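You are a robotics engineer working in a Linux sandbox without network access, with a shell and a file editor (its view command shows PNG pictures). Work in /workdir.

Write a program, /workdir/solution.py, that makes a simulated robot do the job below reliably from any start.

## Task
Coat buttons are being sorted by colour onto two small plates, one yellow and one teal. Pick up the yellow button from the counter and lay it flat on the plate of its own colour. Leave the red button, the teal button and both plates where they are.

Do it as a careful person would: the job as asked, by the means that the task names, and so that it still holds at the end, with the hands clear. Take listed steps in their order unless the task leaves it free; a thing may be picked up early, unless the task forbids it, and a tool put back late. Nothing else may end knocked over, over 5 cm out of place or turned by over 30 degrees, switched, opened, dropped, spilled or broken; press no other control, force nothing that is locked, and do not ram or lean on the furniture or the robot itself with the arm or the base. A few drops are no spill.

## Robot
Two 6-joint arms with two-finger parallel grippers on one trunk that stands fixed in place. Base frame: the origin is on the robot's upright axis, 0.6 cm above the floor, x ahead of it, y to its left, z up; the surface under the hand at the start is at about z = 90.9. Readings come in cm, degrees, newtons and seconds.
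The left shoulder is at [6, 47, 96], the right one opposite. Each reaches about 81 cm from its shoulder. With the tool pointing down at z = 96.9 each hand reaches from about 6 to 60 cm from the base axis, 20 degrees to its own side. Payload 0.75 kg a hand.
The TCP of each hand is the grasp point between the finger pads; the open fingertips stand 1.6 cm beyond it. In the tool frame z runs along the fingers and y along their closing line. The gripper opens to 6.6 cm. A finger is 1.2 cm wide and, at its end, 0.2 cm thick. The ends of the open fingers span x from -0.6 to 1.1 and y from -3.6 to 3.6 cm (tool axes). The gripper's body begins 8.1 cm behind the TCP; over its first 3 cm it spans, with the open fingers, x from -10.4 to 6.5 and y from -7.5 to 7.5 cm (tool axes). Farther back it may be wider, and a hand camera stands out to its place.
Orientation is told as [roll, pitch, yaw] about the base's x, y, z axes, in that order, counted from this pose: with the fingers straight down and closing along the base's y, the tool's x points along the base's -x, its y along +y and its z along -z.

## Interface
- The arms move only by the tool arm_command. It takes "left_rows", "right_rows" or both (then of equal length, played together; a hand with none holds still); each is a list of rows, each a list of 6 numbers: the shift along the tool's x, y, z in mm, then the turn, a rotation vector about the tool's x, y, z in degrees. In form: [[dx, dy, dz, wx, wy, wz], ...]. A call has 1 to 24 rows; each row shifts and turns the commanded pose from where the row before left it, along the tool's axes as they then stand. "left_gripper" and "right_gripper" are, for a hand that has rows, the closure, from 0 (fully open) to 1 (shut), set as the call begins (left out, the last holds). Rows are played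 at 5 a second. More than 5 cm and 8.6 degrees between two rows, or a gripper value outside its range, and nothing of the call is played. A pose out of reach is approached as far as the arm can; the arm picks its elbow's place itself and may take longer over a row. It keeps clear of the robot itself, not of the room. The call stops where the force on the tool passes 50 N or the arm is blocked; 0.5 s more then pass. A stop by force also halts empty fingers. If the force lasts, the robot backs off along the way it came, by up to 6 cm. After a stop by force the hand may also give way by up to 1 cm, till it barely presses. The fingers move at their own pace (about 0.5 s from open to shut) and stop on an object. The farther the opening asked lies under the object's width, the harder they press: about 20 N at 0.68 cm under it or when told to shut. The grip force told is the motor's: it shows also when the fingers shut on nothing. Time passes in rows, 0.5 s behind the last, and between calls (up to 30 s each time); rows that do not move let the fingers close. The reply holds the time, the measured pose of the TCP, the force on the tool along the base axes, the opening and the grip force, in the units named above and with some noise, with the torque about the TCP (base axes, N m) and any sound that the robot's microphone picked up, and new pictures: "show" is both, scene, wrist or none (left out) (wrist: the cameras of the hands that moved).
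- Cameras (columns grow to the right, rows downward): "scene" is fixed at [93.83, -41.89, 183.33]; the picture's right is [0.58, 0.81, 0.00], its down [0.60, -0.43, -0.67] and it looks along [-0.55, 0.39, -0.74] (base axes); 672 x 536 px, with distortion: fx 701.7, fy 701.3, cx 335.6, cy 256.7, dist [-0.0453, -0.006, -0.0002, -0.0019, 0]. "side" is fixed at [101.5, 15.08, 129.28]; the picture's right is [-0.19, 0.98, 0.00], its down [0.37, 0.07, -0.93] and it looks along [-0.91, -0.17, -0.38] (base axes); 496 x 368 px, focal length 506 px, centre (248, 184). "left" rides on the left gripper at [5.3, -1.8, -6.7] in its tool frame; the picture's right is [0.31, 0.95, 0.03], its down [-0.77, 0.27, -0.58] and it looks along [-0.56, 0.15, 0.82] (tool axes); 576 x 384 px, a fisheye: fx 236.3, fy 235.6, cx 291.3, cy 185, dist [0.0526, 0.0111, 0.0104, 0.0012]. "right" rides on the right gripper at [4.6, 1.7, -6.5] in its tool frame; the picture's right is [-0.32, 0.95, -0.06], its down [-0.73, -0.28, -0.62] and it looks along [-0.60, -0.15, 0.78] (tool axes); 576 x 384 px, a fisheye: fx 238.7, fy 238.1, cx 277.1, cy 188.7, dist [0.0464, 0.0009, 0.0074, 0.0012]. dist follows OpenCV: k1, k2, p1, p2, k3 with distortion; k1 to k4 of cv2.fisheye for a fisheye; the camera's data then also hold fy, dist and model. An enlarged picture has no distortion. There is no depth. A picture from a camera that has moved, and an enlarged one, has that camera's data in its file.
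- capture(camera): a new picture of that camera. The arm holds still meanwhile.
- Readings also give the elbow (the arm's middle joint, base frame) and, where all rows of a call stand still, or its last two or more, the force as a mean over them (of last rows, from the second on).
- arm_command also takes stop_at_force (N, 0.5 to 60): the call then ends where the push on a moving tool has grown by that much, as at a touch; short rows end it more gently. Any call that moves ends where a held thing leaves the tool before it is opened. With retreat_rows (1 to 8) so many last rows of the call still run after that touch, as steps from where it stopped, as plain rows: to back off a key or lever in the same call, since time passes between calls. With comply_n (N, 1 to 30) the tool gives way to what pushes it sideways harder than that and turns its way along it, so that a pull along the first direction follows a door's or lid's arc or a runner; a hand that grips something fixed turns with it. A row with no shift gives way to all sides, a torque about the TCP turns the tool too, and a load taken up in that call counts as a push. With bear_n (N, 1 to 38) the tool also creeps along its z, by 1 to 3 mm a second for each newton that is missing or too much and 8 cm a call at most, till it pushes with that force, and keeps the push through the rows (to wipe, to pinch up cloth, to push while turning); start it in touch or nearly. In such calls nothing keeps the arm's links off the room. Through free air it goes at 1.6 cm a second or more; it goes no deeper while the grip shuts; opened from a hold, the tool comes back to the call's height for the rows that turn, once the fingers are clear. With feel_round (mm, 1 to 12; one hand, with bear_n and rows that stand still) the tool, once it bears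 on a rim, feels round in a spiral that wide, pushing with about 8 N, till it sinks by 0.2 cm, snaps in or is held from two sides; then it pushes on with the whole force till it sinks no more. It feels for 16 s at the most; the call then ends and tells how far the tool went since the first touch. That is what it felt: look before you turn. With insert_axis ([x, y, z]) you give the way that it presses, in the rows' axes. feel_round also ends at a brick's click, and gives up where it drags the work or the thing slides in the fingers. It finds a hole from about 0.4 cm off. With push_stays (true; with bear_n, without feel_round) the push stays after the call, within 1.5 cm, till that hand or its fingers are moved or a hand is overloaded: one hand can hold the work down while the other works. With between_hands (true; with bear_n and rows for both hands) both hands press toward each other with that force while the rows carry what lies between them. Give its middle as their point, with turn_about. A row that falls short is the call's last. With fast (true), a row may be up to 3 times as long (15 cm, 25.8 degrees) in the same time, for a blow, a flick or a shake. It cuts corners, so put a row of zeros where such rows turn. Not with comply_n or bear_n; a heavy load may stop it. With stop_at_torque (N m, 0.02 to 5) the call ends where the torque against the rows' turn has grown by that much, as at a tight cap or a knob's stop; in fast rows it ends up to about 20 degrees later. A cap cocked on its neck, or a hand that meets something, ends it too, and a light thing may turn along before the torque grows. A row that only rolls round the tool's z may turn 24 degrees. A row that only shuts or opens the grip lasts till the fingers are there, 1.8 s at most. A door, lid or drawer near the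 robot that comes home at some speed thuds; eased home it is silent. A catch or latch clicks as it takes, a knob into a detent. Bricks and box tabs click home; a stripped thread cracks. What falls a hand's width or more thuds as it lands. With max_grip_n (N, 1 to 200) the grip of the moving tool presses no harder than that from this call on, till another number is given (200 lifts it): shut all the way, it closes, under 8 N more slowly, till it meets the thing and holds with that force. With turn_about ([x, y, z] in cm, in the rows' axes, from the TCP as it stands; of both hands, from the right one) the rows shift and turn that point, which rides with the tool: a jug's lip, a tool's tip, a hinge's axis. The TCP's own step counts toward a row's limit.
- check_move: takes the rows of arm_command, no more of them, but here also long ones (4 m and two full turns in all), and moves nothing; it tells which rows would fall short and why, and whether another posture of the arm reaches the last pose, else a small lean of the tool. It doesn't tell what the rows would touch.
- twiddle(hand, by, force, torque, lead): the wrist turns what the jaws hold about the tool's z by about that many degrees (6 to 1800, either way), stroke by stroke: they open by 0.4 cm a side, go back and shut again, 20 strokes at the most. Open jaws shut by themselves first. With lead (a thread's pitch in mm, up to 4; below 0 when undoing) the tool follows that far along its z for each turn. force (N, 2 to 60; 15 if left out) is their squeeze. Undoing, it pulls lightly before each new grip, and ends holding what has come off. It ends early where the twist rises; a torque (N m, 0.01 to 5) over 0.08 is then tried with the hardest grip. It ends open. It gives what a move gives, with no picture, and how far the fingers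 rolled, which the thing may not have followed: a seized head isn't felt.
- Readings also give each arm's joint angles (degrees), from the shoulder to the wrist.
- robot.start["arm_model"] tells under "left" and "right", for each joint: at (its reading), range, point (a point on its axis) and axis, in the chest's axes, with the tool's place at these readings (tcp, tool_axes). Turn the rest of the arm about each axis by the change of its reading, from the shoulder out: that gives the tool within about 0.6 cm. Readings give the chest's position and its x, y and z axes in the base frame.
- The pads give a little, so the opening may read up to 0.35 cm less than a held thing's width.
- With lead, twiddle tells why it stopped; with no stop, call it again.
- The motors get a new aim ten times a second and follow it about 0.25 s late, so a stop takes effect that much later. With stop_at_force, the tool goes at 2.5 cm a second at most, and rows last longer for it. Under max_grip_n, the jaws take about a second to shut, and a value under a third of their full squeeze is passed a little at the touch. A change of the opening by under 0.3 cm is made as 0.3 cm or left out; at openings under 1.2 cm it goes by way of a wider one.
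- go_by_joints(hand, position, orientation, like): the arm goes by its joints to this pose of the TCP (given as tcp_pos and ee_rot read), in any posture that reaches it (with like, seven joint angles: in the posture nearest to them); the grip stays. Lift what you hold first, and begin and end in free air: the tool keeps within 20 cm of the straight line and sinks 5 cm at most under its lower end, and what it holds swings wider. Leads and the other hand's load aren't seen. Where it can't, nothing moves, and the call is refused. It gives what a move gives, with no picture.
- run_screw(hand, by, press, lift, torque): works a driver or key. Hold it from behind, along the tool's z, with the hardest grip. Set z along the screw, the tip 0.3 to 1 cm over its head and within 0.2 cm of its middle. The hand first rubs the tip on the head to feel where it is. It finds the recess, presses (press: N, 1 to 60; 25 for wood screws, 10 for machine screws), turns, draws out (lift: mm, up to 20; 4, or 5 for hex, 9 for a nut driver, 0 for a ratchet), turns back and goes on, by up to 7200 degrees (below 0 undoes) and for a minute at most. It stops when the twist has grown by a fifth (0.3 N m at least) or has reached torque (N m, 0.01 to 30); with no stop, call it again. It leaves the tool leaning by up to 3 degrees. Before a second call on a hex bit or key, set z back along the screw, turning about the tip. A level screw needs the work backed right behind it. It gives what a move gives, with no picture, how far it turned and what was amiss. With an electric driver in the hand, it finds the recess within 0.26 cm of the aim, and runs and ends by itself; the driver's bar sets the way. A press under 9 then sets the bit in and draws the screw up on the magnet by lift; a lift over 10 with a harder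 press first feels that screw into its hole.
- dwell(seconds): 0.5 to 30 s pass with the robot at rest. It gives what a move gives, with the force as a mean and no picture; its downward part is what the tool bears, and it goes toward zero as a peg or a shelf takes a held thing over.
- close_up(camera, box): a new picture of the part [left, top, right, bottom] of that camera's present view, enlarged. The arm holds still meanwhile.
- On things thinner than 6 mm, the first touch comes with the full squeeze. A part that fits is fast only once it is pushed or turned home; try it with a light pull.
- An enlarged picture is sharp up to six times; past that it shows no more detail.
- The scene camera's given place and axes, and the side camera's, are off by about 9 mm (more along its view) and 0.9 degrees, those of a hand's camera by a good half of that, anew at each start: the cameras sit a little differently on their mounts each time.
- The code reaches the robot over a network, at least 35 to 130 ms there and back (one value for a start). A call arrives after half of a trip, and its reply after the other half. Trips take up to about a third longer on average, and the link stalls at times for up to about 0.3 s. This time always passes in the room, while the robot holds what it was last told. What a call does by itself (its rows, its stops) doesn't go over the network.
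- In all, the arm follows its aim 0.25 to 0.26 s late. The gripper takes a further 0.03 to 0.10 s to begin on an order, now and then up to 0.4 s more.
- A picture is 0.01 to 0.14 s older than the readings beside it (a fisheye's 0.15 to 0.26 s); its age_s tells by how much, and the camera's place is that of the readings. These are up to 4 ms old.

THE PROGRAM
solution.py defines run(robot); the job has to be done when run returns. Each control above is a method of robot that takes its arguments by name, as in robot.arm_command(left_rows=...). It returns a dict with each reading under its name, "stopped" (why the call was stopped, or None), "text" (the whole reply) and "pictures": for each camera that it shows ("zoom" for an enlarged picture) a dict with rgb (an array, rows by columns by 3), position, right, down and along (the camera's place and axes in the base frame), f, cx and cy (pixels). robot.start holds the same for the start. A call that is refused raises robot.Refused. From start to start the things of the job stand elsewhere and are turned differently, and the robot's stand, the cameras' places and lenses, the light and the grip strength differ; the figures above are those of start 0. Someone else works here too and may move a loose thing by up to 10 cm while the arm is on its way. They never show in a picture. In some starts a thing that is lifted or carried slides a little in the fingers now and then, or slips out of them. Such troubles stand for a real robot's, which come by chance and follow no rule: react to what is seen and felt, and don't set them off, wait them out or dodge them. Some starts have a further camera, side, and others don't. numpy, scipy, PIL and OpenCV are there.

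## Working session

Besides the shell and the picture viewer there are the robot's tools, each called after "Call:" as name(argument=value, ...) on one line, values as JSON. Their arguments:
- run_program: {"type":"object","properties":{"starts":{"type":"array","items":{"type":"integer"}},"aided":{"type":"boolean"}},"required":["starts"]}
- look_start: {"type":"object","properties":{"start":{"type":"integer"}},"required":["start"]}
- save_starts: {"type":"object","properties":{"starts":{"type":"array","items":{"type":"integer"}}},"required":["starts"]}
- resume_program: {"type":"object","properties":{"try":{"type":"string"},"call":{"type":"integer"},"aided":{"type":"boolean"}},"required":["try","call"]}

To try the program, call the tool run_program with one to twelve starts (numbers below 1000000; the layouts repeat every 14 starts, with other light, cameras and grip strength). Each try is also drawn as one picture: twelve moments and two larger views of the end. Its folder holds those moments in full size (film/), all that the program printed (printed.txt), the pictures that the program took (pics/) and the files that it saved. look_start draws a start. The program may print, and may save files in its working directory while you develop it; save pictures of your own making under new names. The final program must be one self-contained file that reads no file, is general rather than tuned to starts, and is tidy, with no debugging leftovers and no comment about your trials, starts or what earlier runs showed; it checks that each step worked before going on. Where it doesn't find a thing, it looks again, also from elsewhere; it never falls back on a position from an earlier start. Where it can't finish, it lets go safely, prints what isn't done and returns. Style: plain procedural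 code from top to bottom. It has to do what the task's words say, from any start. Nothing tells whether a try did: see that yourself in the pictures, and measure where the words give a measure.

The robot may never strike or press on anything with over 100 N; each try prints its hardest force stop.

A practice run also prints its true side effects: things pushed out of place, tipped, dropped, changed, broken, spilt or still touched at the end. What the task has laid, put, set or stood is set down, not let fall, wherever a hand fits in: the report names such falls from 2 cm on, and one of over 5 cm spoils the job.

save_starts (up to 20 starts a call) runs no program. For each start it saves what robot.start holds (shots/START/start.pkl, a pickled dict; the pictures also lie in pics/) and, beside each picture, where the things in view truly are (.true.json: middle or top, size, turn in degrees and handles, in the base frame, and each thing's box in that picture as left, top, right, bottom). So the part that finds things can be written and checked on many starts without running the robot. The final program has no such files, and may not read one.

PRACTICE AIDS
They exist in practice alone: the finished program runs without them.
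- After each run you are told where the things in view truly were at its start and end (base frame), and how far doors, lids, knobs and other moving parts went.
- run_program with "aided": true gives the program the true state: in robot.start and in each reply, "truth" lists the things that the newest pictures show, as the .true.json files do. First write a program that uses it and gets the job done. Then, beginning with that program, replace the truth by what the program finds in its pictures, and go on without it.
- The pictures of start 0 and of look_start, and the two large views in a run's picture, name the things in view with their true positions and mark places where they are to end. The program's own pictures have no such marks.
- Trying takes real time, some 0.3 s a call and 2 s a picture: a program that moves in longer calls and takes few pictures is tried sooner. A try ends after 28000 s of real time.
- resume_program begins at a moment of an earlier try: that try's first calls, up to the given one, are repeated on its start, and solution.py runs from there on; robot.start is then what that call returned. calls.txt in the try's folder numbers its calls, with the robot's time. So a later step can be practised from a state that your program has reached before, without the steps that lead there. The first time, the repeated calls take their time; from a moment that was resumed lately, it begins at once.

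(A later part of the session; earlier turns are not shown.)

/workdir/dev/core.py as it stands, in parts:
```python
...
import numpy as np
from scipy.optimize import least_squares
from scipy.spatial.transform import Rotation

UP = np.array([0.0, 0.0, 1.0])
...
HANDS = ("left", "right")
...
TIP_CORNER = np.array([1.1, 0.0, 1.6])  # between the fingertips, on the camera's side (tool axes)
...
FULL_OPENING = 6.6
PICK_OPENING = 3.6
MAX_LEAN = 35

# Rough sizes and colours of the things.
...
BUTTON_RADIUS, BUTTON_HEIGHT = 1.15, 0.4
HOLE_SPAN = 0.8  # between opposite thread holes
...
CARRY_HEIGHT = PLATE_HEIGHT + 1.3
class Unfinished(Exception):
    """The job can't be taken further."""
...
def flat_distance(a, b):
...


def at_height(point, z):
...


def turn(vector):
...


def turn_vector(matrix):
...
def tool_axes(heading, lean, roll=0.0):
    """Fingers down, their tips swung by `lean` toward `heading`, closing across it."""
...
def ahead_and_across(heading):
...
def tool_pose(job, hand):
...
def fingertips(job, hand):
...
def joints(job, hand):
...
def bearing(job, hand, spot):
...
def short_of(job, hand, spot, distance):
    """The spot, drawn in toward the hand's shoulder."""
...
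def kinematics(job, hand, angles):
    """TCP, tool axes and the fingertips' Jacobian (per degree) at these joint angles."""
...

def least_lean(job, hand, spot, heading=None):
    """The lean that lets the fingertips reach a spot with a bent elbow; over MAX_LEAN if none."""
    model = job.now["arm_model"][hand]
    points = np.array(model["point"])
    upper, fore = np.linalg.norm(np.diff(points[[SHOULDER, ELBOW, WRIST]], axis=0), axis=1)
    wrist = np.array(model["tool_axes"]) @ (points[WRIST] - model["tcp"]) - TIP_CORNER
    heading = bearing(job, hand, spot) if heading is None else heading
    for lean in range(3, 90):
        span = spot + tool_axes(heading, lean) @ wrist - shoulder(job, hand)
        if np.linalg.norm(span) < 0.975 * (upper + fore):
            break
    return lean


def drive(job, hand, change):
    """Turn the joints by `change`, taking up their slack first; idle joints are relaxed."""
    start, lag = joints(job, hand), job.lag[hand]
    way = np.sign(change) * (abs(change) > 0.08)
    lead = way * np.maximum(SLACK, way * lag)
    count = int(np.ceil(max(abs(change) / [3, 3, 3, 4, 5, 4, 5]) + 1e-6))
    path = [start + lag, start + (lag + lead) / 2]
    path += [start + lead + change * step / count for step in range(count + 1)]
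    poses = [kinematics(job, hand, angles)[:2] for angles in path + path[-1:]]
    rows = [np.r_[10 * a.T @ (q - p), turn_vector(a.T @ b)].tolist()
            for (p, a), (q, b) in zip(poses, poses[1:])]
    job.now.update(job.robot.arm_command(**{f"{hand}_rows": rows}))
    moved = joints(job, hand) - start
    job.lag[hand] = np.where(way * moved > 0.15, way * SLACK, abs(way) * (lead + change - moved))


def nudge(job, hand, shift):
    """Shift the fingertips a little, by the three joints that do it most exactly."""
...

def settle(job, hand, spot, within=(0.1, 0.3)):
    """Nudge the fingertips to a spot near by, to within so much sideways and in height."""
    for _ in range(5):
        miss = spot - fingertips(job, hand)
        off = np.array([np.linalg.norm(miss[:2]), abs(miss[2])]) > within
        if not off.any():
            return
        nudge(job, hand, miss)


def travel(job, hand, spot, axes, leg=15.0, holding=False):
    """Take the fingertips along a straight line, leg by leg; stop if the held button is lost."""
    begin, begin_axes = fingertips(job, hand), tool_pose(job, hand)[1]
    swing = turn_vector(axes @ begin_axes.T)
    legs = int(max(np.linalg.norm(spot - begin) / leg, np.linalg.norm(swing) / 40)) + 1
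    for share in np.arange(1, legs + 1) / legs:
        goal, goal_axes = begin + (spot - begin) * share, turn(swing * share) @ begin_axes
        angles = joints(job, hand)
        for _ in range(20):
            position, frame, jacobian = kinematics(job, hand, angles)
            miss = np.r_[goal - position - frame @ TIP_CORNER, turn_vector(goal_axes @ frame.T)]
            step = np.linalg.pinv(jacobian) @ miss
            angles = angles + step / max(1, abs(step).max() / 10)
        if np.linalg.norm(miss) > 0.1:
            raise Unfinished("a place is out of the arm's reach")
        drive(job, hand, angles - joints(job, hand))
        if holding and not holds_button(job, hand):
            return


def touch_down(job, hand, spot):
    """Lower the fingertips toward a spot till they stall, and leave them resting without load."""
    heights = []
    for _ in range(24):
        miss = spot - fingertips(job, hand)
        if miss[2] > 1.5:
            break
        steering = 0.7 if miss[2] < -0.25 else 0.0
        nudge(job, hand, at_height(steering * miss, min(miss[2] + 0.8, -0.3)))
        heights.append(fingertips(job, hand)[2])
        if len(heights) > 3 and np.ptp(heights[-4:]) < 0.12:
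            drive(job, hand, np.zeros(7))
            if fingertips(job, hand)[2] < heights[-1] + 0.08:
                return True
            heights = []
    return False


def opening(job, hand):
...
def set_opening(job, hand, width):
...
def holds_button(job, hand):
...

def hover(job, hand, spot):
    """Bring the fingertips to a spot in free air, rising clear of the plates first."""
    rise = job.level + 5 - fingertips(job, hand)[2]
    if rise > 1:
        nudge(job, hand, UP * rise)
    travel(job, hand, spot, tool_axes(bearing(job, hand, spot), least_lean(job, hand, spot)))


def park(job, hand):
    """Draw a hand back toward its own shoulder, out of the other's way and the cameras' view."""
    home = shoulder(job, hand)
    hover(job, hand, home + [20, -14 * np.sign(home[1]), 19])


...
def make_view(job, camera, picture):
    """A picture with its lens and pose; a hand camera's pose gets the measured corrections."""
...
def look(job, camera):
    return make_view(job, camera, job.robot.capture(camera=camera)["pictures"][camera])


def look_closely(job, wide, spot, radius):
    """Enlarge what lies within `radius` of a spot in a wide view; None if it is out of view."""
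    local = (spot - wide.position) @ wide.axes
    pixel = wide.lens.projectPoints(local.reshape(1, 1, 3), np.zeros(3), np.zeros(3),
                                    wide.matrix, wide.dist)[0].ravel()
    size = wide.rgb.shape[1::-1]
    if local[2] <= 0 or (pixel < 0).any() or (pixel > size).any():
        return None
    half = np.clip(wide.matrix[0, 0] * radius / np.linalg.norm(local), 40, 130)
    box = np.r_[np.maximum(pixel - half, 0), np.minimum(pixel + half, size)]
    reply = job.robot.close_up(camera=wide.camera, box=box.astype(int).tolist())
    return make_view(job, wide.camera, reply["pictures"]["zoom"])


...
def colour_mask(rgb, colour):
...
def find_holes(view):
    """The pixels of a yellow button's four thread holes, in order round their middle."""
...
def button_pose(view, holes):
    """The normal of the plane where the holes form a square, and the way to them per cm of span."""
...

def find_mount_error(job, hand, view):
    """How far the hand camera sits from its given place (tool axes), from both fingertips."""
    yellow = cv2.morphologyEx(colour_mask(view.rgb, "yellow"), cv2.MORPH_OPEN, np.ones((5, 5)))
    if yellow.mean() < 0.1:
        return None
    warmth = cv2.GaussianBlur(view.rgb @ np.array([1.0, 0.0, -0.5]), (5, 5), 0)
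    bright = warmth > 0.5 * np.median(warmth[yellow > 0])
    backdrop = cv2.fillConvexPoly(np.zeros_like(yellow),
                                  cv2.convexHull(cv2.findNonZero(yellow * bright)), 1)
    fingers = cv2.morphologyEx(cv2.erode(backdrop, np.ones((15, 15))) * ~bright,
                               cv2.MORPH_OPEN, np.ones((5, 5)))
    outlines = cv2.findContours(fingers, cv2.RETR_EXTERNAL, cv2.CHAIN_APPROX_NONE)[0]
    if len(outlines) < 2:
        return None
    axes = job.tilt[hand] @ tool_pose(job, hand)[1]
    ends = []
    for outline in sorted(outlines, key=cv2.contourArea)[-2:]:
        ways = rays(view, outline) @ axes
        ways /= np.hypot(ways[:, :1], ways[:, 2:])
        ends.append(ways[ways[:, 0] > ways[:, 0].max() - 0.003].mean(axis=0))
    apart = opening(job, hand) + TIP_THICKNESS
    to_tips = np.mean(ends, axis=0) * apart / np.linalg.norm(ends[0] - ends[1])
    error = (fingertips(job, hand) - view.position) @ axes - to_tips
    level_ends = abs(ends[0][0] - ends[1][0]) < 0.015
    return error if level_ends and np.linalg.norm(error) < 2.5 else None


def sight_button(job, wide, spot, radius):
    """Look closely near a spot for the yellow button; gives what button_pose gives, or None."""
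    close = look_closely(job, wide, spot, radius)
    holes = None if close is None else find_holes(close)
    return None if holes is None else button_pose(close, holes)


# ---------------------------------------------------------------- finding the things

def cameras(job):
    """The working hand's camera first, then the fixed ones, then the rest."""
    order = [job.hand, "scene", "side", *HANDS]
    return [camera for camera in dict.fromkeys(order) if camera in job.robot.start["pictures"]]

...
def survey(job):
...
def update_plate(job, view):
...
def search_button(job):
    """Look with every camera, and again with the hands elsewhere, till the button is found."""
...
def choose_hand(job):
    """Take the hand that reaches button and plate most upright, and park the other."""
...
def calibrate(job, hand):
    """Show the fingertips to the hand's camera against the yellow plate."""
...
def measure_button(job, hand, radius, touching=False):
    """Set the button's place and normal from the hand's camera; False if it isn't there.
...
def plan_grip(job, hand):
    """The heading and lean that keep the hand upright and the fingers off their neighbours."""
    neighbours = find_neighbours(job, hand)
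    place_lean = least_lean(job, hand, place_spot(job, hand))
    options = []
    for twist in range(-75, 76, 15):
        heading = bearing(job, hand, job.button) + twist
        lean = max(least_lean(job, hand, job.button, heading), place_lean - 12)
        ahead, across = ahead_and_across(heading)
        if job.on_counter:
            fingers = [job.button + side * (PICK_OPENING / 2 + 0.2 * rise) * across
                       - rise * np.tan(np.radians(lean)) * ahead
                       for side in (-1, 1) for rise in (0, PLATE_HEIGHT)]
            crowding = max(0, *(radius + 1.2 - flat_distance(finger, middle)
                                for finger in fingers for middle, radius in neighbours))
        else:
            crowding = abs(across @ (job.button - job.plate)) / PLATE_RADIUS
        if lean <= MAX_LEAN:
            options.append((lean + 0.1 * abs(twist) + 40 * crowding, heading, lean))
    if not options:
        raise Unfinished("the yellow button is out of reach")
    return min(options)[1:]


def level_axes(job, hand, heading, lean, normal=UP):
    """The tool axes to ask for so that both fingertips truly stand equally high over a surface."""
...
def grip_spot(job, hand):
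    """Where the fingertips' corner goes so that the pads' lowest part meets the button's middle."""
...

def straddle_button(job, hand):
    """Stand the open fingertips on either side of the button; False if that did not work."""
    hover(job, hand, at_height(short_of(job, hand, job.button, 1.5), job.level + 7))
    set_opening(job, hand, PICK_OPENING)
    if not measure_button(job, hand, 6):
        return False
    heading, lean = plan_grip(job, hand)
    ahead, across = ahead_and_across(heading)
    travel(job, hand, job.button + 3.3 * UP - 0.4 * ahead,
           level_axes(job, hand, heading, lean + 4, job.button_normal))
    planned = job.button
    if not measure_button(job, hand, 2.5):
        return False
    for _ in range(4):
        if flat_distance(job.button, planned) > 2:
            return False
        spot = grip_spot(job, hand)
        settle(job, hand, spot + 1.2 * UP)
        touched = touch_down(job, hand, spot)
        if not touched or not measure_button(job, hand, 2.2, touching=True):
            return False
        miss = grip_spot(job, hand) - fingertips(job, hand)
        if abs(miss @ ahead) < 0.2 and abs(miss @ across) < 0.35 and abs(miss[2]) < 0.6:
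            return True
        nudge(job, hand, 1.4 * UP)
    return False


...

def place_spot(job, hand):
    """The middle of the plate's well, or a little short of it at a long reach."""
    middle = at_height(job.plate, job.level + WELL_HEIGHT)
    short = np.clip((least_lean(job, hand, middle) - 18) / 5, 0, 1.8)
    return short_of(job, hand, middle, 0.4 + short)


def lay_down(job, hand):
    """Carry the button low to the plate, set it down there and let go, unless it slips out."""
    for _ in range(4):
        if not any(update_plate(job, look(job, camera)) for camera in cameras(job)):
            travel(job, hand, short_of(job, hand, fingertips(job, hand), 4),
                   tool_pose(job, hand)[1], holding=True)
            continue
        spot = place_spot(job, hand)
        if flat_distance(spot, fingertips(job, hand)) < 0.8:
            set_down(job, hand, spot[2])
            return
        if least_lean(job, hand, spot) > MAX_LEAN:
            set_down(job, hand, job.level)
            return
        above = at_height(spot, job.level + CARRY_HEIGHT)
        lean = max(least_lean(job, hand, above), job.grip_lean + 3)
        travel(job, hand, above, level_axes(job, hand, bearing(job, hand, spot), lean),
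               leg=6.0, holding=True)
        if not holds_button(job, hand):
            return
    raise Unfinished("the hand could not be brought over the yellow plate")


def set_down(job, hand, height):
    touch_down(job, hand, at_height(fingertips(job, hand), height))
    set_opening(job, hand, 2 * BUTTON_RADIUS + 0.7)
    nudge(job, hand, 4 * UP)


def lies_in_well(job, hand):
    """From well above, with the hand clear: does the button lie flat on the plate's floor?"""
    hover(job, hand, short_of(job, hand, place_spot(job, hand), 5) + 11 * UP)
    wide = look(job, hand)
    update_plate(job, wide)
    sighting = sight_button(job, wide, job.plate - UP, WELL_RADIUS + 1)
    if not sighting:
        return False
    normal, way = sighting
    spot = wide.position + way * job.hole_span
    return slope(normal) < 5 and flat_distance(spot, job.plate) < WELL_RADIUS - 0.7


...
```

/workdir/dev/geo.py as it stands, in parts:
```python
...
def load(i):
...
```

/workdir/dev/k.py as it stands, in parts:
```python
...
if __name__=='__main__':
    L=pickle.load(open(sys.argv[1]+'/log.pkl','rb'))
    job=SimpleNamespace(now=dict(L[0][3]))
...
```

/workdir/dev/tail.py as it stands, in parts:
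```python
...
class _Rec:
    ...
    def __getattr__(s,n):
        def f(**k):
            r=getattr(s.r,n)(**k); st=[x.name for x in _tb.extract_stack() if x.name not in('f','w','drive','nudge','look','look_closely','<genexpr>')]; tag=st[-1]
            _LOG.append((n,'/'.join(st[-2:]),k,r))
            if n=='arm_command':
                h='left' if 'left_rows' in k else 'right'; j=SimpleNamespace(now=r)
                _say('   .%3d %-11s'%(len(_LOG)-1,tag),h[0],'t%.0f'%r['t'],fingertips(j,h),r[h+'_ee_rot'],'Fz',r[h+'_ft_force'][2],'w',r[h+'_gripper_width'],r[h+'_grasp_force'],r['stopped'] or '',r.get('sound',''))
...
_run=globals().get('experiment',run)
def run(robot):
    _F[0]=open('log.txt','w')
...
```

View /tmp/m.png

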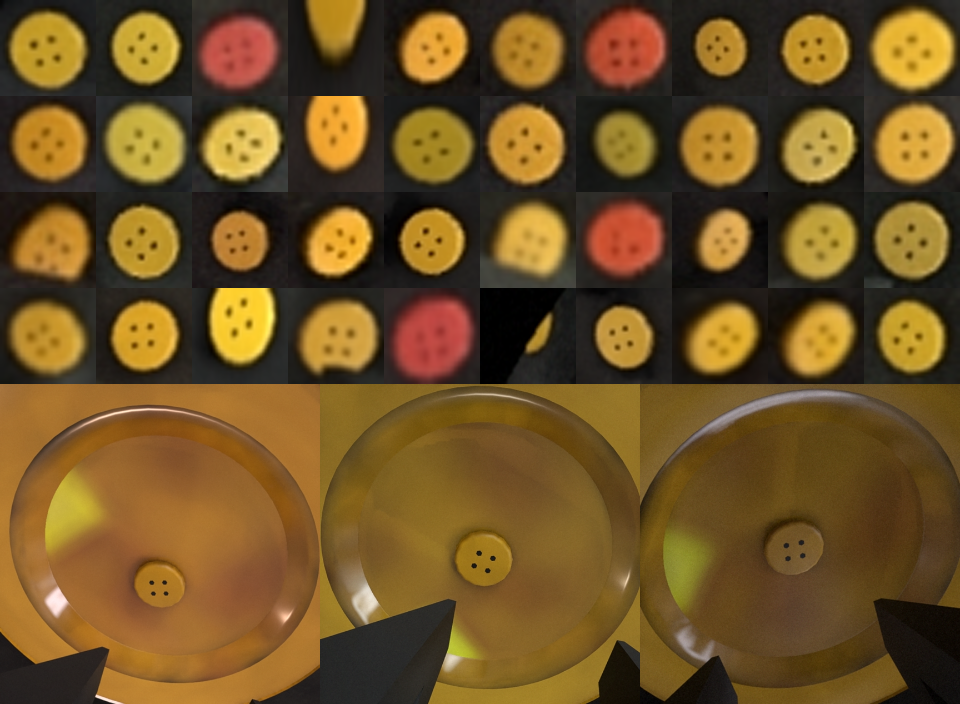

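```bash
cd /workdir && cp dev/core.py dev/core_v1.py && python3 - <<'EOF'
s=open('dev/core.py').read()
def swap(a,b,new):
    global s
    i=s.index(a); j=s.index(b,i) if b else len(s)
    s=s[:i]+new+s[j:]
def rep(a,b):
    global s
    assert s.count(a)==1,a
    s=s.replace(a,b)
rep("from scipy.optimize import least_squares\n","from scipy.optimize import least_squares\nfrom scipy.signal import fftconvolve\n")
rep("MAX_LEAN = 35","MAX_LEAN = 42")
rep("""    count = int(np.ceil(max(abs(change) / [3, 3, 3, 4, 5, 4, 5]) + 1e-6))
""","""    shift, swing = np.linalg.norm((kinematics(job, hand, start)[2] @ change).reshape(2, 3), axis=1)
    count = int(max(shift / 3, swing / 5, abs(change).max() / 4)) + 1
""")
rep('''def least_lean(''','''def joints_for(job, hand, spot, axes):
    """The joint angles, nearest to the present ones, that put the fingertips at a spot."""
    angles = joints(job, hand)
    for _ in range(20):
        position, frame, jacobian = kinematics(job, hand, angles)
        miss = np.r_[spot - position - frame @ TIP_CORNER, turn_vector(axes @ frame.T)]
        if np.linalg.norm(miss) < 0.001:
            return angles
        step = np.linalg.pinv(jacobian) @ miss
        angles = angles + step / max(1, abs(step).max() / 10)
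    raise Unfinished("a place is out of the arm's reach")


def least_lean(''')
swap('def travel(','def touch_down','''def travel(job, hand, spot, axes, holding=False):
    """Take the fingertips along a straight line, leg by leg; stop if the held button is lost."""
    begin, begin_axes = fingertips(job, hand), tool_pose(job, hand)[1]
    swing = turn_vector(axes @ begin_axes.T)
    length = 6 if holding else 15
    legs = int(max(np.linalg.norm(spot - begin) / length, np.linalg.norm(swing) / 40)) + 1
    for share in np.arange(1, legs + 1) / legs:
        goal, goal_axes = begin + (spot - begin) * share, turn(swing * share) @ begin_axes
        for _ in range(3):
            drive(job, hand, joints_for(job, hand, goal, goal_axes) - joints(job, hand))
            if holding and not holds_button(job, hand):
                return
            if np.linalg.norm(goal - fingertips(job, hand)) < 2.5:
                break
        else:
            raise Unfinished("the arm is held up on its way")


''')
swap('def sight_button(','# ---------------------------------------------------------------- finding','''def sight_button(job, wide, spot, radius):
    """Look closely near a spot for the yellow button; gives what button_pose gives, or None."""
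    close = look_closely(job, wide, spot, radius)
    if close is None:
        return None
    holes = find_holes(close)
    if holes is not None:
        return button_pose(close, holes)
    middle = find_plain_face(close, spot) if wide.camera in HANDS else None
    return None if middle is None else (UP, (middle - close.position) / job.hole_span)


''')
rep('''def find_mount_error(''','''def find_plain_face(view, spot):
    """The middle of a yellow button that lies face down near a spot and as high, by its edge."""
    pitch, size = 0.05, 400
    corner = spot - np.array([1, 1, 0]) * pitch * size / 2
    plane = np.column_stack([[pitch, 0, 0], [0, pitch, 0], corner - view.position])
    plan = cv2.warpPerspective(cv2.GaussianBlur(view.rgb, (5, 5), 0),
                               view.matrix @ view.axes.T @ plane, (size, size),
                               flags=cv2.INTER_LINEAR | cv2.WARP_INVERSE_MAP)
    down, right = np.gradient(cv2.GaussianBlur(np.log(plan.sum(axis=2) + 30.0), (0, 0), 1.2))
    edges = (right + 1j * down) ** 2 / (right ** 2 + down ** 2 + 0.004 ** 2)
    spokes = np.add.outer(1j * np.arange(-32, 33), np.arange(-32, 33)) * pitch
    rings = [np.exp(-2j * np.angle(spokes)) * (abs(abs(spokes) - radius) < pitch)
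             for radius in BUTTON_RADIUS * np.array([0.9, 1.0, 1.1, 1.2])]
    roundness = np.max([fftconvolve(edges, ring / abs(ring).sum(), "same").real
                        for ring in rings], axis=0)
    roundness *= cv2.erode(colour_mask(plan, "yellow"), np.ones((21, 21)))
    if roundness.max() < 0.6:
        return None
    row, column = np.argwhere(roundness > roundness.max() - 0.02).mean(axis=0)
    return corner + pitch * np.array([column, row, 0])


def find_mount_error(''')
swap('def straddle_button(','def place_spot','''def finger_roll(job, hand):
    """By how much the line between the fingertips truly slopes against the button's face."""
    return np.degrees(job.tilt[hand] @ tool_pose(job, hand)[1][:, 1] @ job.button_normal)


def straddle_button(job, hand):
    """Stand the open fingertips on either side of the button; False if that did not work."""
    hover(job, hand, at_height(short_of(job, hand, job.button, 1.5), job.level + 7))
    set_opening(job, hand, PICK_OPENING)
    if not measure_button(job, hand, 6):
        return False
    planned = job.button
    heading, lean = plan_grip(job, hand)
    ahead, across = ahead_and_across(heading)
    for attempt in range(5):
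        travel(job, hand, job.button + 3.3 * UP - 0.4 * ahead,
               level_axes(job, hand, heading, lean + 4, job.button_normal))
        if not measure_button(job, hand, 2.5) or flat_distance(job.button, planned) > 2:
            return False
        if attempt == 0 and abs(finger_roll(job, hand)) > 1.3:
            continue
        spot = grip_spot(job, hand)
        settle(job, hand, spot + 1.2 * UP, 0.15)
        if not touch_down(job, hand, spot) or not measure_button(job, hand, 2.2, touching=True):
            return False
        miss = grip_spot(job, hand) - fingertips(job, hand)
        errors = np.abs([miss @ ahead, miss @ across, miss[2], finger_roll(job, hand)])
        if (errors < [0.25, 0.35, 0.3, 2.5 + 0.3 * attempt]).all():
            return True
        nudge(job, hand, 2 * UP)
    return False


def pick_up(job, hand):
    if not straddle_button(job, hand):
        return False
    job.grip_lean = np.degrees(np.arcsin(-tool_pose(job, hand)[1][2, 0]))
    set_opening(job, hand, 0.0)
    if opening(job, hand) < 1.6 * BUTTON_RADIUS:
        return False
    settle(job, hand, at_height(fingertips(job, hand), job.level + CARRY_HEIGHT), 1.0)
    return holds_button(job, hand)


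''')
swap('def settle(','def travel(','''def settle(job, hand, spot, within):
    """Nudge the fingertips to a spot near by, to within so much sideways."""
    for _ in range(5):
        miss = spot - fingertips(job, hand)
        if np.linalg.norm(miss[:2]) < within and abs(miss[2]) < 0.3:
            return
        nudge(job, hand, miss)


''')
rep("lean = max(least_lean(job, hand, job.button, heading), place_lean - 12)","lean = max(least_lean(job, hand, job.button, heading), min(place_lean - 12, 18))")
swap('def lay_down(','def lies_in_well','''def lay_down(job, hand):
    """Carry the button low to the plate and set it down on the well's floor, unless it slips out."""
    for _ in range(8):
        if not holds_button(job, hand):
            return
        if not any(update_plate(job, look(job, camera)) for camera in cameras(job)):
            travel(job, hand, short_of(job, hand, fingertips(job, hand), 4),
                   tool_pose(job, hand)[1], holding=True)
            continue
        spot = place_spot(job, hand)
        above = at_height(spot, job.level + CARRY_HEIGHT)
        lean = max(least_lean(job, hand, above), job.grip_lean + 3)
        if flat_distance(spot, fingertips(job, hand)) > 1:
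            travel(job, hand, above, level_axes(job, hand, bearing(job, hand, spot), lean),
                   holding=True)
        elif touch_down(job, hand, spot) and fingertips(job, hand)[2] < spot[2] + 1.3:
            return
        else:
            settle(job, hand, above, 1.0)
    raise Unfinished("the button could not be brought down on the yellow plate")


def let_go(job, hand):
    """Open the fingers a little wider than the button and lift them clear of the plates."""
    if opening(job, hand) < RELEASE_OPENING - 0.3:
        set_opening(job, hand, RELEASE_OPENING)
    rise = job.level + 5 - fingertips(job, hand)[2]
    if rise > 1:
        nudge(job, hand, UP * rise)


''')
rep("PICK_OPENING = 3.6\n","PICK_OPENING = 3.6\nRELEASE_OPENING = 3.0\n")
swap('def hover(','def park(','''def hover(job, hand, spot):
    """Bring the fingertips to a spot in free air, with the hand as upright as it reaches there."""
    travel(job, hand, spot, tool_axes(bearing(job, hand, spot), least_lean(job, hand, spot)))


''')
rep("""    if not options:
        raise Unfinished("the yellow button is out of reach")
""","""    if not options or place_lean > MAX_LEAN:
        raise Unfinished("the button or the plate is out of reach")
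""")
swap('def run(robot)',None,'''def move_button(job):
    for _ in range(8):
        search_button(job)
        choose_hand(job)
        if job.hand not in job.mount:
            calibrate(job, job.hand)
        lifted = pick_up(job, job.hand)
        if lifted:
            lay_down(job, job.hand)
        let_go(job, job.hand)
        if lifted and lies_in_well(job, job.hand):
            return
    raise Unfinished("the attempts are used up")


def give_up(job, hand):
    """Set down whatever is held right below the hand, and clear the hand."""
    try:
        if holds_button(job, hand):
            touch_down(job, hand, at_height(fingertips(job, hand), job.level))
        let_go(job, hand)
    except job.robot.Refused as reason:
        print(f"Not done: the {hand} hand is not clear ({reason}).")


def run(robot):
    job = SimpleNamespace(
        robot=robot, now=dict(robot.start), hand=None, mount={}, hole_span=HOLE_SPAN,
        lag={hand: np.zeros(7) for hand in HANDS}, tilt={hand: np.eye(3) for hand in HANDS})
    try:
        survey(job)
        move_button(job)
        print("The yellow button lies flat on the yellow plate.")
    except (Unfinished, robot.Refused) as reason:
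        print(f"Not done: the yellow button is not laid on the yellow plate ({reason}).")
        if job.hand:
            give_up(job, job.hand)
''')
open('dev/core.py','w').write(s)
EOF
cat > dev/t3.py <<'EOF'
# plain-face detector on logged zooms with the holes painted out (and with the whole button painted out)
import sys,pickle,glob,time,numpy as np
sys.path.insert(0,'dev')
import core; from core import *
np.set_printoptions(precision=2,suppress=True)
src=open('dev/core.py').read().replace("    if roundness.max() < 0.6:\n","    SC.append(roundness.max())\n    if roundness.max() < 0.6:\n"); G={'SC':[]}; exec(src,G)
for d in sys.argv[1:]:
    L=pickle.load(open(d+'/log.pkl','rb'))
    job=SimpleNamespace(now=dict(L[0][3]),mount={},tilt={h:np.eye(3) for h in HANDS})
    for i,(n,tag,k,r) in enumerate(L):
        if n=='arm_command': job.now.update(r)
        if n=='close_up' and k['camera'] in HANDS:
            v=make_view(job,k['camera'],r['pictures']['zoom']); H=find_holes(v)
            if H is None: continue
            nrm,way=button_pose(v,H); spot=v.position+way*0.8; px=np.linalg.norm(H[0]-H[2])
            m=np.zeros(v.rgb.shape[:2],np.uint8); rgb=v.rgb
            for p in H: cv2.circle(m,tuple(p.astype(int).tolist()),int(px*0.25)+2,1,-1)
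            v.rgb=cv2.inpaint(rgb,m,3,cv2.INPAINT_TELEA); t=time.time()
            f=G['find_plain_face'](v,spot+[1,-1,0]); t=time.time()-t
            cv2.circle(m,tuple(H.mean(0).astype(int).tolist()),int(px*2.3)+2,1,-1); v.rgb=cv2.inpaint(rgb,m,3,cv2.INPAINT_TELEA)
            G['find_plain_face'](v,spot)
            print(d,i,tag,None if f is None else f-spot,np.array(G['SC'][-2:]),'%.2fs'%t)
EOF
python3 dev/t3.py runs/005_start* runs/008_start1; cat dev/core.py dev/tail.py > solution.py
```

```text
runs/005_start6 17 measure_button/sight_button [-0.06  0.08  0.  ] [0.99 0.68] 0.07s
runs/005_start6 21 measure_button/sight_button [-0.07  0.08  0.  ] [ 0.98 -0.  ] 0.06s
runs/005_start6 32 measure_button/sight_button [-0.08  0.09  0.  ] [0.98 0.  ] 0.05s
runs/005_start6 43 measure_button/sight_button [-0.08  0.1   0.  ] [0.98 0.  ] 0.05s
runs/005_start6 63 lies_in_well/sight_button [-0.05  0.1   0.  ] [0.94 0.53] 0.06s
runs/005_start7 15 measure_button/sight_button [-0.06  0.07  0.  ] [0.98 0.41] 0.06s
runs/005_start7 19 measure_button/sight_button [-0.08  0.1   0.  ] [0.98 0.  ] 0.04s
runs/005_start7 33 measure_button/sight_button [-0.11  0.08  0.  ] [0.95 0.  ] 0.05s
runs/005_start7 48 measure_button/sight_button [-0.1   0.08  0.  ] [0.98 0.  ] 0.05s
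runs/005_start7 53 spot_button/sight_button [-0.05  0.08  0.  ] [0.8 0. ] 0.05s
runs/005_start7 58 measure_button/sight_button [-0.06  0.08  0.  ] [0.99 0.56] 0.05s
runs/005_start7 62 measure_button/sight_button [-0.05  0.09  0.  ] [0.98 0.  ] 0.05s
runs/005_start7 73 measure_button/sight_button [-0.11  0.08  0.  ] [0.96 0.  ] 0.05s
runs/005_start7 93 lies_in_well/sight_button [-0.03  0.08  0.  ] [0.96 0.52] 0.05s
runs/005_start9 15 measure_button/sight_button [-0.08 -0.06  0.  ] [0.99 0.  ] 0.04s
runs/005_start9 19 measure_button/sight_button [-0.08 -0.09  0.  ] [0.99 0.  ] 0.03s
runs/005_start9 27 measure_button/sight_button [-0.08 -0.07  0.  ] [0.98 0.  ] 0.04s
runs/005_start9 40 measure_button/sight_button [-0.08 -0.11  0.  ] [0.98 0.  ] 0.07s
runs/005_start9 54 measure_button/sight_button [-0.09 -0.13  0.  ] [0.98 0.  ] 0.04s
runs/005_start9 71 measure_button/sight_button [-0.09 -0.13  0.  ] [0.98 0.  ] 0.06s
runs/005_start9 74 spot_button/sight_button [-0.1  -0.12  0.  ] [0.99 0.  ] 0.04s
runs/005_start9 79 measure_button/sight_button [-0.06 -0.07  0.  ] [0.99 0.  ] 0.03s
runs/005_start9 83 measure_button/sight_button [-0.07 -0.08  0.  ] [0.99 0.  ] 0.04s
runs/005_start9 100 measure_button/sight_button [-0.08 -0.06  0.  ] [ 0.98 -0.  ] 0.03s
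runs/005_start9 126 lies_in_well/sight_button [-0.02  0.07  0.  ] [0.97 0.59] 0.03s
runs/008_start1 15 measure_button/sight_button [-0.03  0.07  0.  ] [0.99 0.  ] 0.05s
runs/008_start1 19 measure_button/sight_button [-0.05  0.1   0.  ] [0.98 0.  ] 0.06s
runs/008_start1 30 measure_button/sight_button [-0.05  0.08  0.  ] [0.95 0.  ] 0.05s
```

```bash
cd /workdir && sed -i 's/if roundness.max() < 0.6:/if roundness.max() < 0.72:/' dev/core.py && cat dev/core.py dev/tail.py > solution.py && python3 -c "import solution"
```

```text
(no output)
```

Call:
run_program(starts=[42,44,45,46,47,50,52,53,54,55])

```text
start 42: the program ran to its end; ended at 73 s after 59 calls; force stops 0; side effects: none; picture: runs/009_start42/film.png
truly, at the start (base frame, cm): coat button middle [33.2, 7.6, 91.1], turned 29.0 degrees; used plate middle [47.1, 3.0, 91.9], turned 3.0 degrees; coat button middle [40.5, -9.0, 91.1], turned 95.0 degrees; slow cooker dial middle [30.1, 45.2, 96.9], turned to 0.0 degrees (shut 0.0, open 150.0); small plate middle [51.4, 27.1, 91.9], turned 95.0 degrees; coat button middle [51.4, 27.1, 91.6], turned 95.0 degrees; dishwasher program dial middle [27.4, 12.1, 79.6], turned to 0.0 degrees (shut 0.0, open 240.0); slow cooker lid middle [43.7, 51.5, 111.5], turned -65.0 degrees; slow cooker middle [43.6, 51.5, 100.2], turned -65.0 degrees
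truly, at the end (base frame, cm): coat button middle [47.1, 2.6, 91.6], turned 40.0 degrees; used plate middle [47.0, 2.7, 91.9], turned 4.0 degrees; coat button middle [40.5, -9.0, 91.1], turned 95.0 degrees; small plate middle [51.4, 27.1, 91.9], turned 95.0 degrees; coat button middle [51.4, 27.1, 91.6], turned 95.0 degrees; dishwasher program dial middle [27.4, 12.1, 79.6], turned to 0.0 degrees (shut 0.0, open 240.0); slow cooker dial middle [30.1, 45.2, 96.9], turned to 0.0 degrees (shut 0.0, open 150.0)
truly, parts that move: slow cooker dial turns from 0 (shut) to 150 (open) degrees: 0 at the start, 0 to 0 on the way, 0 at the end; dishwasher program dial turns from 0 (shut) to 240 (open) degrees: 0 at the start, 0 to 0 on the way, 0 at the end
The yellow button lies flat on the yellow plate.

start 44: the program ran to its end; ended at 98 s after 88 calls; force stops 0; side effects: none; picture: runs/009_start44/film.png
truly, at the start (base frame, cm): coat button middle [38.8, 0.9, 91.1], turned -142.0 degrees; used plate middle [52.4, 11.3, 91.9], turned 116.0 degrees; coat button middle [42.7, -3.3, 91.1], turned 95.0 degrees; dishwasher program dial middle [29.5, 17.8, 79.7], turned to 0.0 degrees (shut 0.0, open 240.0); small plate middle [53.4, 32.9, 91.9], turned 95.0 degrees; coat button middle [53.4, 32.9, 91.6], turned 95.0 degrees; slow cooker dial middle [32.0, 50.8, 96.9], turned to 0.0 degrees (shut 0.0, open 150.0)
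truly, at the end (base frame, cm): coat button middle [52.5, 11.5, 91.6], turned -118.0 degrees; used plate middle [52.4, 11.3, 91.9], turned 116.0 degrees; small plate middle [53.4, 32.9, 91.9], turned 95.0 degrees; coat button middle [42.7, -3.3, 91.1], turned 95.0 degrees; coat button middle [53.4, 32.9, 91.6], turned 95.0 degrees; dishwasher program dial middle [29.5, 17.8, 79.7], turned to 0.0 degrees (shut 0.0, open 240.0); slow cooker dial middle [32.0, 50.8, 96.9], turned to 0.0 degrees (shut 0.0, open 150.0); slow cooker lid middle [45.5, 57.3, 111.5], turned -65.0 degrees; slow cooker middle [45.5, 57.2, 100.2], turned -65.0 degrees
truly, parts that move: dishwasher program dial turns from 0 (shut) to 240 (open) degrees: 0 at the start, 0 to 0 on the way, 0 at the end; slow cooker dial turns from 0 (shut) to 150 (open) degrees: 0 at the start, 0 to 0 on the way, 0 at the end
The yellow button lies flat on the yellow plate.

start 45: the program ran to its end; ended at 64 s after 53 calls; force stops 0; side effects: none; picture: runs/009_start45/film.png
truly, at the start (base frame, cm): coat button middle [34.0, 19.8, 91.3], turned -165.0 degrees; used plate middle [50.4, 5.1, 92.1], turned 87.0 degrees; coat button middle [39.6, -5.8, 91.3], turned 87.0 degrees; small plate middle [55.3, 28.5, 92.1], turned 87.0 degrees; coat button middle [55.3, 28.5, 91.8], turned 87.0 degrees; slow cooker dial middle [36.7, 49.3, 97.0], turned to 0.0 degrees (shut 0.0, open 150.0); dishwasher start button middle [29.0, -11.1, 79.2], slid to -0.0 (shut 0.0, open 0.2); dishwasher program dial middle [29.5, 16.9, 79.8], turned to 0.0 degrees (shut 0.0, open 240.0); slow cooker lid middle [51.1, 53.7, 111.7], turned -73.0 degrees; slow cooker middle [51.0, 53.7, 100.4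], turned -73.0 degrees
truly, at the end (base frame, cm): coat button middle [50.4, 5.3, 91.8], turned -163.0 degrees; used plate middle [50.4, 5.1, 92.1], turned 87.0 degrees; coat button middle [39.6, -5.8, 91.3], turned 87.0 degrees; small plate middle [55.3, 28.5, 92.1], turned 87.0 degrees; coat button middle [55.3, 28.5, 91.8], turned 87.0 degrees; dishwasher program dial middle [29.5, 16.9, 79.8], turned to 0.0 degrees (shut 0.0, open 240.0); dishwasher start button middle [29.0, -11.1, 79.2], slid to -0.0 (shut 0.0, open 0.2); slow cooker dial middle [36.7, 49.3, 97.0], turned to 0.0 degrees (shut 0.0, open 150.0); faucet spout middle [67.6, -51.1, 111.7], turned to 0.0 degrees (shut -20.0, open 95.0)
truly, parts that move: slow cooker dial turns from 0 (shut) to 150 (open) degrees: 0 at the start, 0 to 0 on the way, 0 at the end; dishwasher start button slides from 0 (shut) to 2 (open) mm: -0 at the start, -0 to -0 on the way, -0 at the end; dishwasher program dial turns from 0 (shut) to 240 (open) degrees: 0 at the start, 0 to 0 on the way, 0 at the end; faucet spout turns from -20 (shut) to 95 (open) degrees: 0 at the start, 0 to 0 on the way, 0 at the end
The yellow button lies flat on the yellow plate.

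start 46: the program ran to its end; ended at 56 s after 50 calls; force stops 0; side effects: none; picture: runs/009_start46/film.png
truly, at the start (base frame, cm): coat button middle [33.3, 9.4, 91.2], turned 31.0 degrees; used plate middle [48.1, 8.6, 92.0], turned -98.0 degrees; coat button middle [42.3, -4.9, 91.2], turned 91.0 degrees; slow cooker dial middle [35.5, 49.8, 97.0], turned to 0.0 degrees (shut 0.0, open 150.0); small plate middle [55.6, 30.4, 92.0], turned 91.0 degrees; coat button middle [55.6, 30.4, 91.7], turned 91.0 degrees; dishwasher program dial middle [30.6, 17.0, 79.7], turned to 0.0 degrees (shut 0.0, open 240.0); slow cooker lid middle [49.5, 55.3, 111.6], turned -69.0 degrees; slow cooker middle [49.4, 55.2, 100.3], turned -69.0 degrees
truly, at the end (base frame, cm): coat button middle [47.9, 8.9, 91.7], turned 42.0 degrees; used plate middle [48.1, 8.7, 92.0], turned -98.0 degrees; coat button middle [42.3, -4.9, 91.2], turned 91.0 degrees; small plate middle [55.6, 30.4, 92.0], turned 91.0 degrees; coat button middle [55.6, 30.4, 91.7], turned 91.0 degrees; slow cooker dial middle [35.5, 49.8, 97.0], turned to 0.0 degrees (shut 0.0, open 150.0); slow cooker middle [49.4, 55.2, 100.3], turned -69.0 degrees; slow cooker lid middle [49.5, 55.3, 111.6], turned -69.0 degrees
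truly, parts that move: slow cooker dial turns from 0 (shut) to 150 (open) degrees: 0 at the start, 0 to 0 on the way, 0 at the end; dishwasher program dial turns from 0 (shut) to 240 (open) degrees: 0 at the start, 0 to 0 on the way, 0 at the end
The yellow button lies flat on the yellow plate.

start 47: the program ran to its end; ended at 53 s after 80 calls; force stops 0; side effects: none; picture: runs/009_start47/film.png
truly, at the start (base frame, cm): coat button middle [33.4, -1.0, 90.8], turned -104.0 degrees; used plate middle [45.0, 11.4, 91.6], turned -94.0 degrees; coat button middle [38.4, -3.9, 90.8], turned 87.0 degrees; dishwasher program dial middle [28.3, 18.8, 79.3], turned to 0.0 degrees (shut 0.0, open 240.0); small plate middle [54.1, 30.3, 91.6], turned 87.0 degrees; coat button middle [54.1, 30.3, 91.3], turned 87.0 degrees; slow cooker dial middle [35.5, 51.1, 96.6], turned to 0.0 degrees (shut 0.0, open 150.0)
truly, at the end (base frame, cm): coat button middle [33.4, -1.0, 90.8], turned -104.0 degrees; used plate middle [45.0, 11.4, 91.6], turned -94.0 degrees; slow cooker dial middle [35.5, 51.1, 96.6], turned to 0.0 degrees (shut 0.0, open 150.0); slow cooker lid middle [49.8, 55.6, 111.2], turned -73.0 degrees; small plate middle [54.1, 30.3, 91.6], turned 87.0 degrees; coat button middle [54.1, 30.3, 91.3], turned 87.0 degrees; slow cooker middle [49.7, 55.6, 99.9], turned -73.0 degrees; dishwasher program dial middle [28.3, 18.8, 79.3], turned to 0.0 degrees (shut 0.0, open 240.0); coat button middle [38.4, -3.9, 90.8], turned 87.0 degrees; faucet spout middle [66.5, -49.2, 111.2], turned to 0.0 degrees (shut -20.0, open 95.0)
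truly, parts that move: dishwasher program dial turns from 0 (shut) to 240 (open) degrees: 0 at the start, 0 to 0 on the way, 0 at the end; slow cooker dial turns from 0 (shut) to 150 (open) degrees: 0 at the start, 0 to 0 on the way, 0 at the end; faucet spout turns from -20 (shut) to 95 (open) degrees: 0 at the start, 0 to 0 on the way, 0 at the end
Not done: the yellow button is not laid on the yellow plate (the yellow button was not found).

start 50: the program ran to its end; ended at 59 s after 55 calls; force stops 0; side effects: none; picture: runs/009_start50/film.png
truly, at the start (base frame, cm): coat button middle [35.4, 16.1, 91.5], turned 9.0 degrees; used plate middle [48.9, 10.1, 92.3], turned 93.0 degrees; small plate middle [51.7, 30.3, 92.3], turned 93.0 degrees; coat button middle [51.7, 30.3, 92.0], turned 93.0 degrees; slow cooker dial middle [30.9, 48.9, 97.3], turned to 0.0 degrees (shut 0.0, open 150.0); slow cooker lid middle [44.7, 54.9, 111.9], turned -67.0 degrees; slow cooker middle [44.6, 54.9, 100.6], turned -67.0 degrees; coat button middle [39.8, -5.5, 91.5], turned 93.0 degrees; faucet spout middle [72.6, -47.5, 111.9], turned to 0.0 degrees (shut -20.0, open 95.0)
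truly, at the end (base frame, cm): coat button middle [48.8, 10.1, 92.0], turned 17.0 degrees; used plate middle [48.9, 10.1, 92.3], turned 93.0 degrees; small plate middle [51.7, 30.3, 92.3], turned 93.0 degrees; coat button middle [51.7, 30.3, 92.0], turned 93.0 degrees; coat button middle [39.8, -5.5, 91.5], turned 93.0 degrees; slow cooker lid middle [44.7, 54.9, 111.9], turned -67.0 degrees; slow cooker middle [44.6, 54.9, 100.6], turned -67.0 degrees; faucet spout middle [72.6, -47.5, 111.9], turned to 0.0 degrees (shut -20.0, open 95.0)
truly, parts that move: slow cooker dial turns from 0 (shut) to 150 (open) degrees: 0 at the start, 0 to 0 on the way, 0 at the end; faucet spout turns from -20 (shut) to 95 (open) degrees: 0 at the start, 0 to 0 on the way, 0 at the end
The yellow button lies flat on the yellow plate.

start 52: the program ran to its end; ended at 55 s after 48 calls; force stops 0; side effects: none; picture: runs/009_start52/film.png
truly, at the start (base frame, cm): coat button middle [36.8, 15.8, 91.4], turned -130.0 degrees; used plate middle [50.0, 10.1, 92.2], turned -176.0 degrees; dishwasher program dial middle [32.4, 21.2, 79.9], turned to 0.0 degrees (shut 0.0, open 240.0); dishwasher power button middle [33.3, 27.2, 79.3], slid to -0.0 (shut 0.0, open 0.2); small plate middle [57.7, 33.9, 92.2], turned 90.0 degrees; coat button middle [57.7, 33.9, 91.9], turned 90.0 degrees; coat button middle [43.4, -1.0, 91.4], turned 90.0 degrees; slow cooker dial middle [38.2, 53.9, 97.1], turned to 0.0 degrees (shut 0.0, open 150.0); slow cooker lid middle [52.3, 58.9, 111.8], turned -70.0 degrees; slow cooker middle [52.3, 58.9, 100.5], turned -70.0 degrees; dishwasher start button middle [33.1, -6.8, 79.3], slid to -0.0 (shut 0.0, open 0.2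); faucet spout middle [73.4, -45.1, 111.7], turned to 0.0 degrees (shut -20.0, open 95.0)
truly, at the end (base frame, cm): coat button middle [49.8, 10.0, 91.9], turned -124.0 degrees; used plate middle [50.0, 10.1, 92.2], turned -176.0 degrees; coat button middle [43.4, -1.0, 91.4], turned 90.0 degrees; small plate middle [57.7, 33.9, 92.2], turned 90.0 degrees; coat button middle [57.7, 33.9, 91.9], turned 90.0 degrees; dishwasher program dial middle [32.4, 21.2, 79.9], turned to 0.0 degrees (shut 0.0, open 240.0); dishwasher power button middle [33.3, 27.2, 79.3], slid to -0.0 (shut 0.0, open 0.2); dishwasher start button middle [33.1, -6.8, 79.3], slid to -0.0 (shut 0.0, open 0.2); faucet spout middle [73.4, -45.1, 111.7], turned to 0.0 degrees (shut -20.0, open 95.0)
truly, parts that move: dishwasher program dial turns from 0 (shut) to 240 (open) degrees: 0 at the start, 0 to 0 on the way, 0 at the end; dishwasher power button slides from 0 (shut) to 2 (open) mm: -0 at the start, -0 to -0 on the way, -0 at the end; slow cooker dial turns from 0 (shut) to 150 (open) degrees: 0 at the start, 0 to 0 on the way, 0 at the end; dishwasher start button slides from 0 (shut) to 2 (open) mm: -0 at the start, -0 to -0 on the way, -0 at the end; faucet spout turns from -20 (shut) to 95 (open) degrees: 0 at the start, 0 to 0 on the way, 0 at the end
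The yellow button lies flat on the yellow plate.

start 53: the program ran to its end; ended at 72 s after 63 calls; force stops 0; side effects: none; picture: runs/009_start53/film.png
truly, at the start (base frame, cm): coat button middle [36.8, 8.6, 90.8], turned 152.0 degrees; used plate middle [50.9, 6.9, 91.6], turned 93.0 degrees; coat button middle [42.2, -8.3, 90.8], turned 97.0 degrees; slow cooker dial middle [30.1, 45.5, 96.6], turned to 0.0 degrees (shut 0.0, open 150.0); small plate middle [51.9, 28.2, 91.6], turned 97.0 degrees; coat button middle [51.9, 28.2, 91.3], turned 97.0 degrees; dishwasher program dial middle [28.4, 12.4, 79.3], turned to 0.0 degrees (shut 0.0, open 240.0); slow cooker lid middle [43.5, 52.3, 111.2], turned -63.0 degrees; slow cooker middle [43.4, 52.3, 99.9], turned -63.0 degrees
truly, at the end (base frame, cm): coat button middle [50.6, 7.1, 91.3], turned 160.0 degrees; used plate middle [51.1, 7.2, 91.6], turned 93.0 degrees; small plate middle [51.9, 28.2, 91.6], turned 97.0 degrees; coat button middle [51.9, 28.2, 91.3], turned 97.0 degrees; coat button middle [42.2, -8.3, 90.8], turned 97.0 degrees; dishwasher program dial middle [28.4, 12.4, 79.3], turned to 0.0 degrees (shut 0.0, open 240.0); slow cooker dial middle [30.1, 45.5, 96.6], turned to 0.0 degrees (shut 0.0, open 150.0); slow cooker lid middle [43.5, 52.3, 111.2], turned -63.0 degrees; slow cooker middle [43.4, 52.3, 99.9], turned -63.0 degrees
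truly, parts that move: slow cooker dial turns from 0 (shut) to 150 (open) degrees: 0 at the start, 0 to 0 on the way, 0 at the end; dishwasher program dial turns from 0 (shut) to 240 (open) degrees: 0 at the start, 0 to 0 on the way, 0 at the end
The yellow button lies flat on the yellow plate.

start 54: the program ran to its end; ended at 55 s after 50 calls; force stops 0; side effects: none; picture: runs/009_start54/film.png
truly, at the start (base frame, cm): coat button middle [38.1, 1.6, 91.1], turned -37.0 degrees; used plate middle [54.0, 6.7, 91.9], turned -82.0 degrees; coat button middle [43.0, -6.2, 91.1], turned 87.0 degrees; dishwasher program dial middle [32.8, 16.5, 79.7], turned to 0.0 degrees (shut 0.0, open 240.0); small plate middle [58.6, 28.1, 91.9], turned 87.0 degrees; coat button middle [58.6, 28.1, 91.6], turned 87.0 degrees; slow cooker dial middle [39.9, 48.9, 96.9], turned to 0.0 degrees (shut 0.0, open 150.0)
truly, at the end (base frame, cm): coat button middle [54.0, 7.2, 91.6], turned -23.0 degrees; used plate middle [54.3, 7.1, 91.9], turned -83.0 degrees; coat button middle [43.0, -6.2, 91.1], turned 87.0 degrees; small plate middle [58.6, 28.1, 91.9], turned 87.0 degrees; coat button middle [58.6, 28.1, 91.6], turned 87.0 degrees; slow cooker dial middle [39.9, 48.9, 96.9], turned to 0.0 degrees (shut 0.0, open 150.0); slow cooker middle [54.2, 53.3, 100.2], turned -73.0 degrees; slow cooker lid middle [54.3, 53.4, 111.5], turned -73.0 degrees
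truly, parts that move: dishwasher program dial turns from 0 (shut) to 240 (open) degrees: 0 at the start, 0 to 0 on the way, 0 at the end; slow cooker dial turns from 0 (shut) to 150 (open) degrees: 0 at the start, 0 to 0 on the way, 0 at the end
The yellow button lies flat on the yellow plate.

start 55: the program ran to its end; ended at 106 s after 98 calls; force stops 0; side effects: none; picture: runs/009_start55/film.png
truly, at the start (base frame, cm): coat button middle [32.5, 24.1, 92.0], turned 36.0 degrees; used plate middle [48.3, 10.5, 92.8], turned 84.0 degrees; slow cooker dial middle [35.0, 52.7, 97.8], turned to 0.0 degrees (shut 0.0, open 150.0); small plate middle [54.5, 32.8, 92.8], turned 90.0 degrees; coat button middle [54.5, 32.8, 92.5], turned 90.0 degrees; slow cooker lid middle [49.1, 57.8, 112.4], turned -70.0 degrees; slow cooker middle [49.0, 57.8, 101.1], turned -70.0 degrees; coat button middle [40.4, -2.1, 92.0], turned 90.0 degrees; faucet spout middle [70.4, -46.1, 112.4], turned to 0.0 degrees (shut -20.0, open 95.0); dishcloth middle [71.0, -40.1, 100.8], its own corners [[71.6, -45.9, 95.4], [71.4, -35.1, 95.7], [70.8, -34.9, 95.9], [71.5, -45.4, 96.1]], 15% lying open
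truly, at the end (base frame, cm): coat button middle [48.2, 10.4, 92.5], turned -53.0 degrees; used plate middle [48.3, 10.5, 92.8], turned 84.0 degrees; coat button middle [40.4, -2.1, 92.0], turned 90.0 degrees; small plate middle [54.5, 32.8, 92.8], turned 90.0 degrees; coat button middle [54.5, 32.8, 92.5], turned 90.0 degrees; faucet spout middle [70.4, -46.1, 112.4], turned to 0.0 degrees (shut -20.0, open 95.0); slow cooker dial middle [35.0, 52.7, 97.8], turned to 0.0 degrees (shut 0.0, open 150.0); dishcloth middle [71.0, -40.1, 100.8], its own corners [[71.6, -45.9, 95.4], [71.4, -35.1, 95.7], [70.8, -34.9, 95.9], [71.5, -45.4, 96.1]], 15% lying open; slow cooker lid middle [49.1, 57.8, 112.4], turned -70.0 degrees
truly, parts that move: slow cooker dial turns from 0 (shut) to 150 (open) degrees: 0 at the start, 0 to 0 on the way, 0 at the end; faucet spout turns from -20 (shut) to 95 (open) degrees: 0 at the start, 0 to 0 on the way, 0 at the end
The yellow button lies flat on the yellow plate.
```

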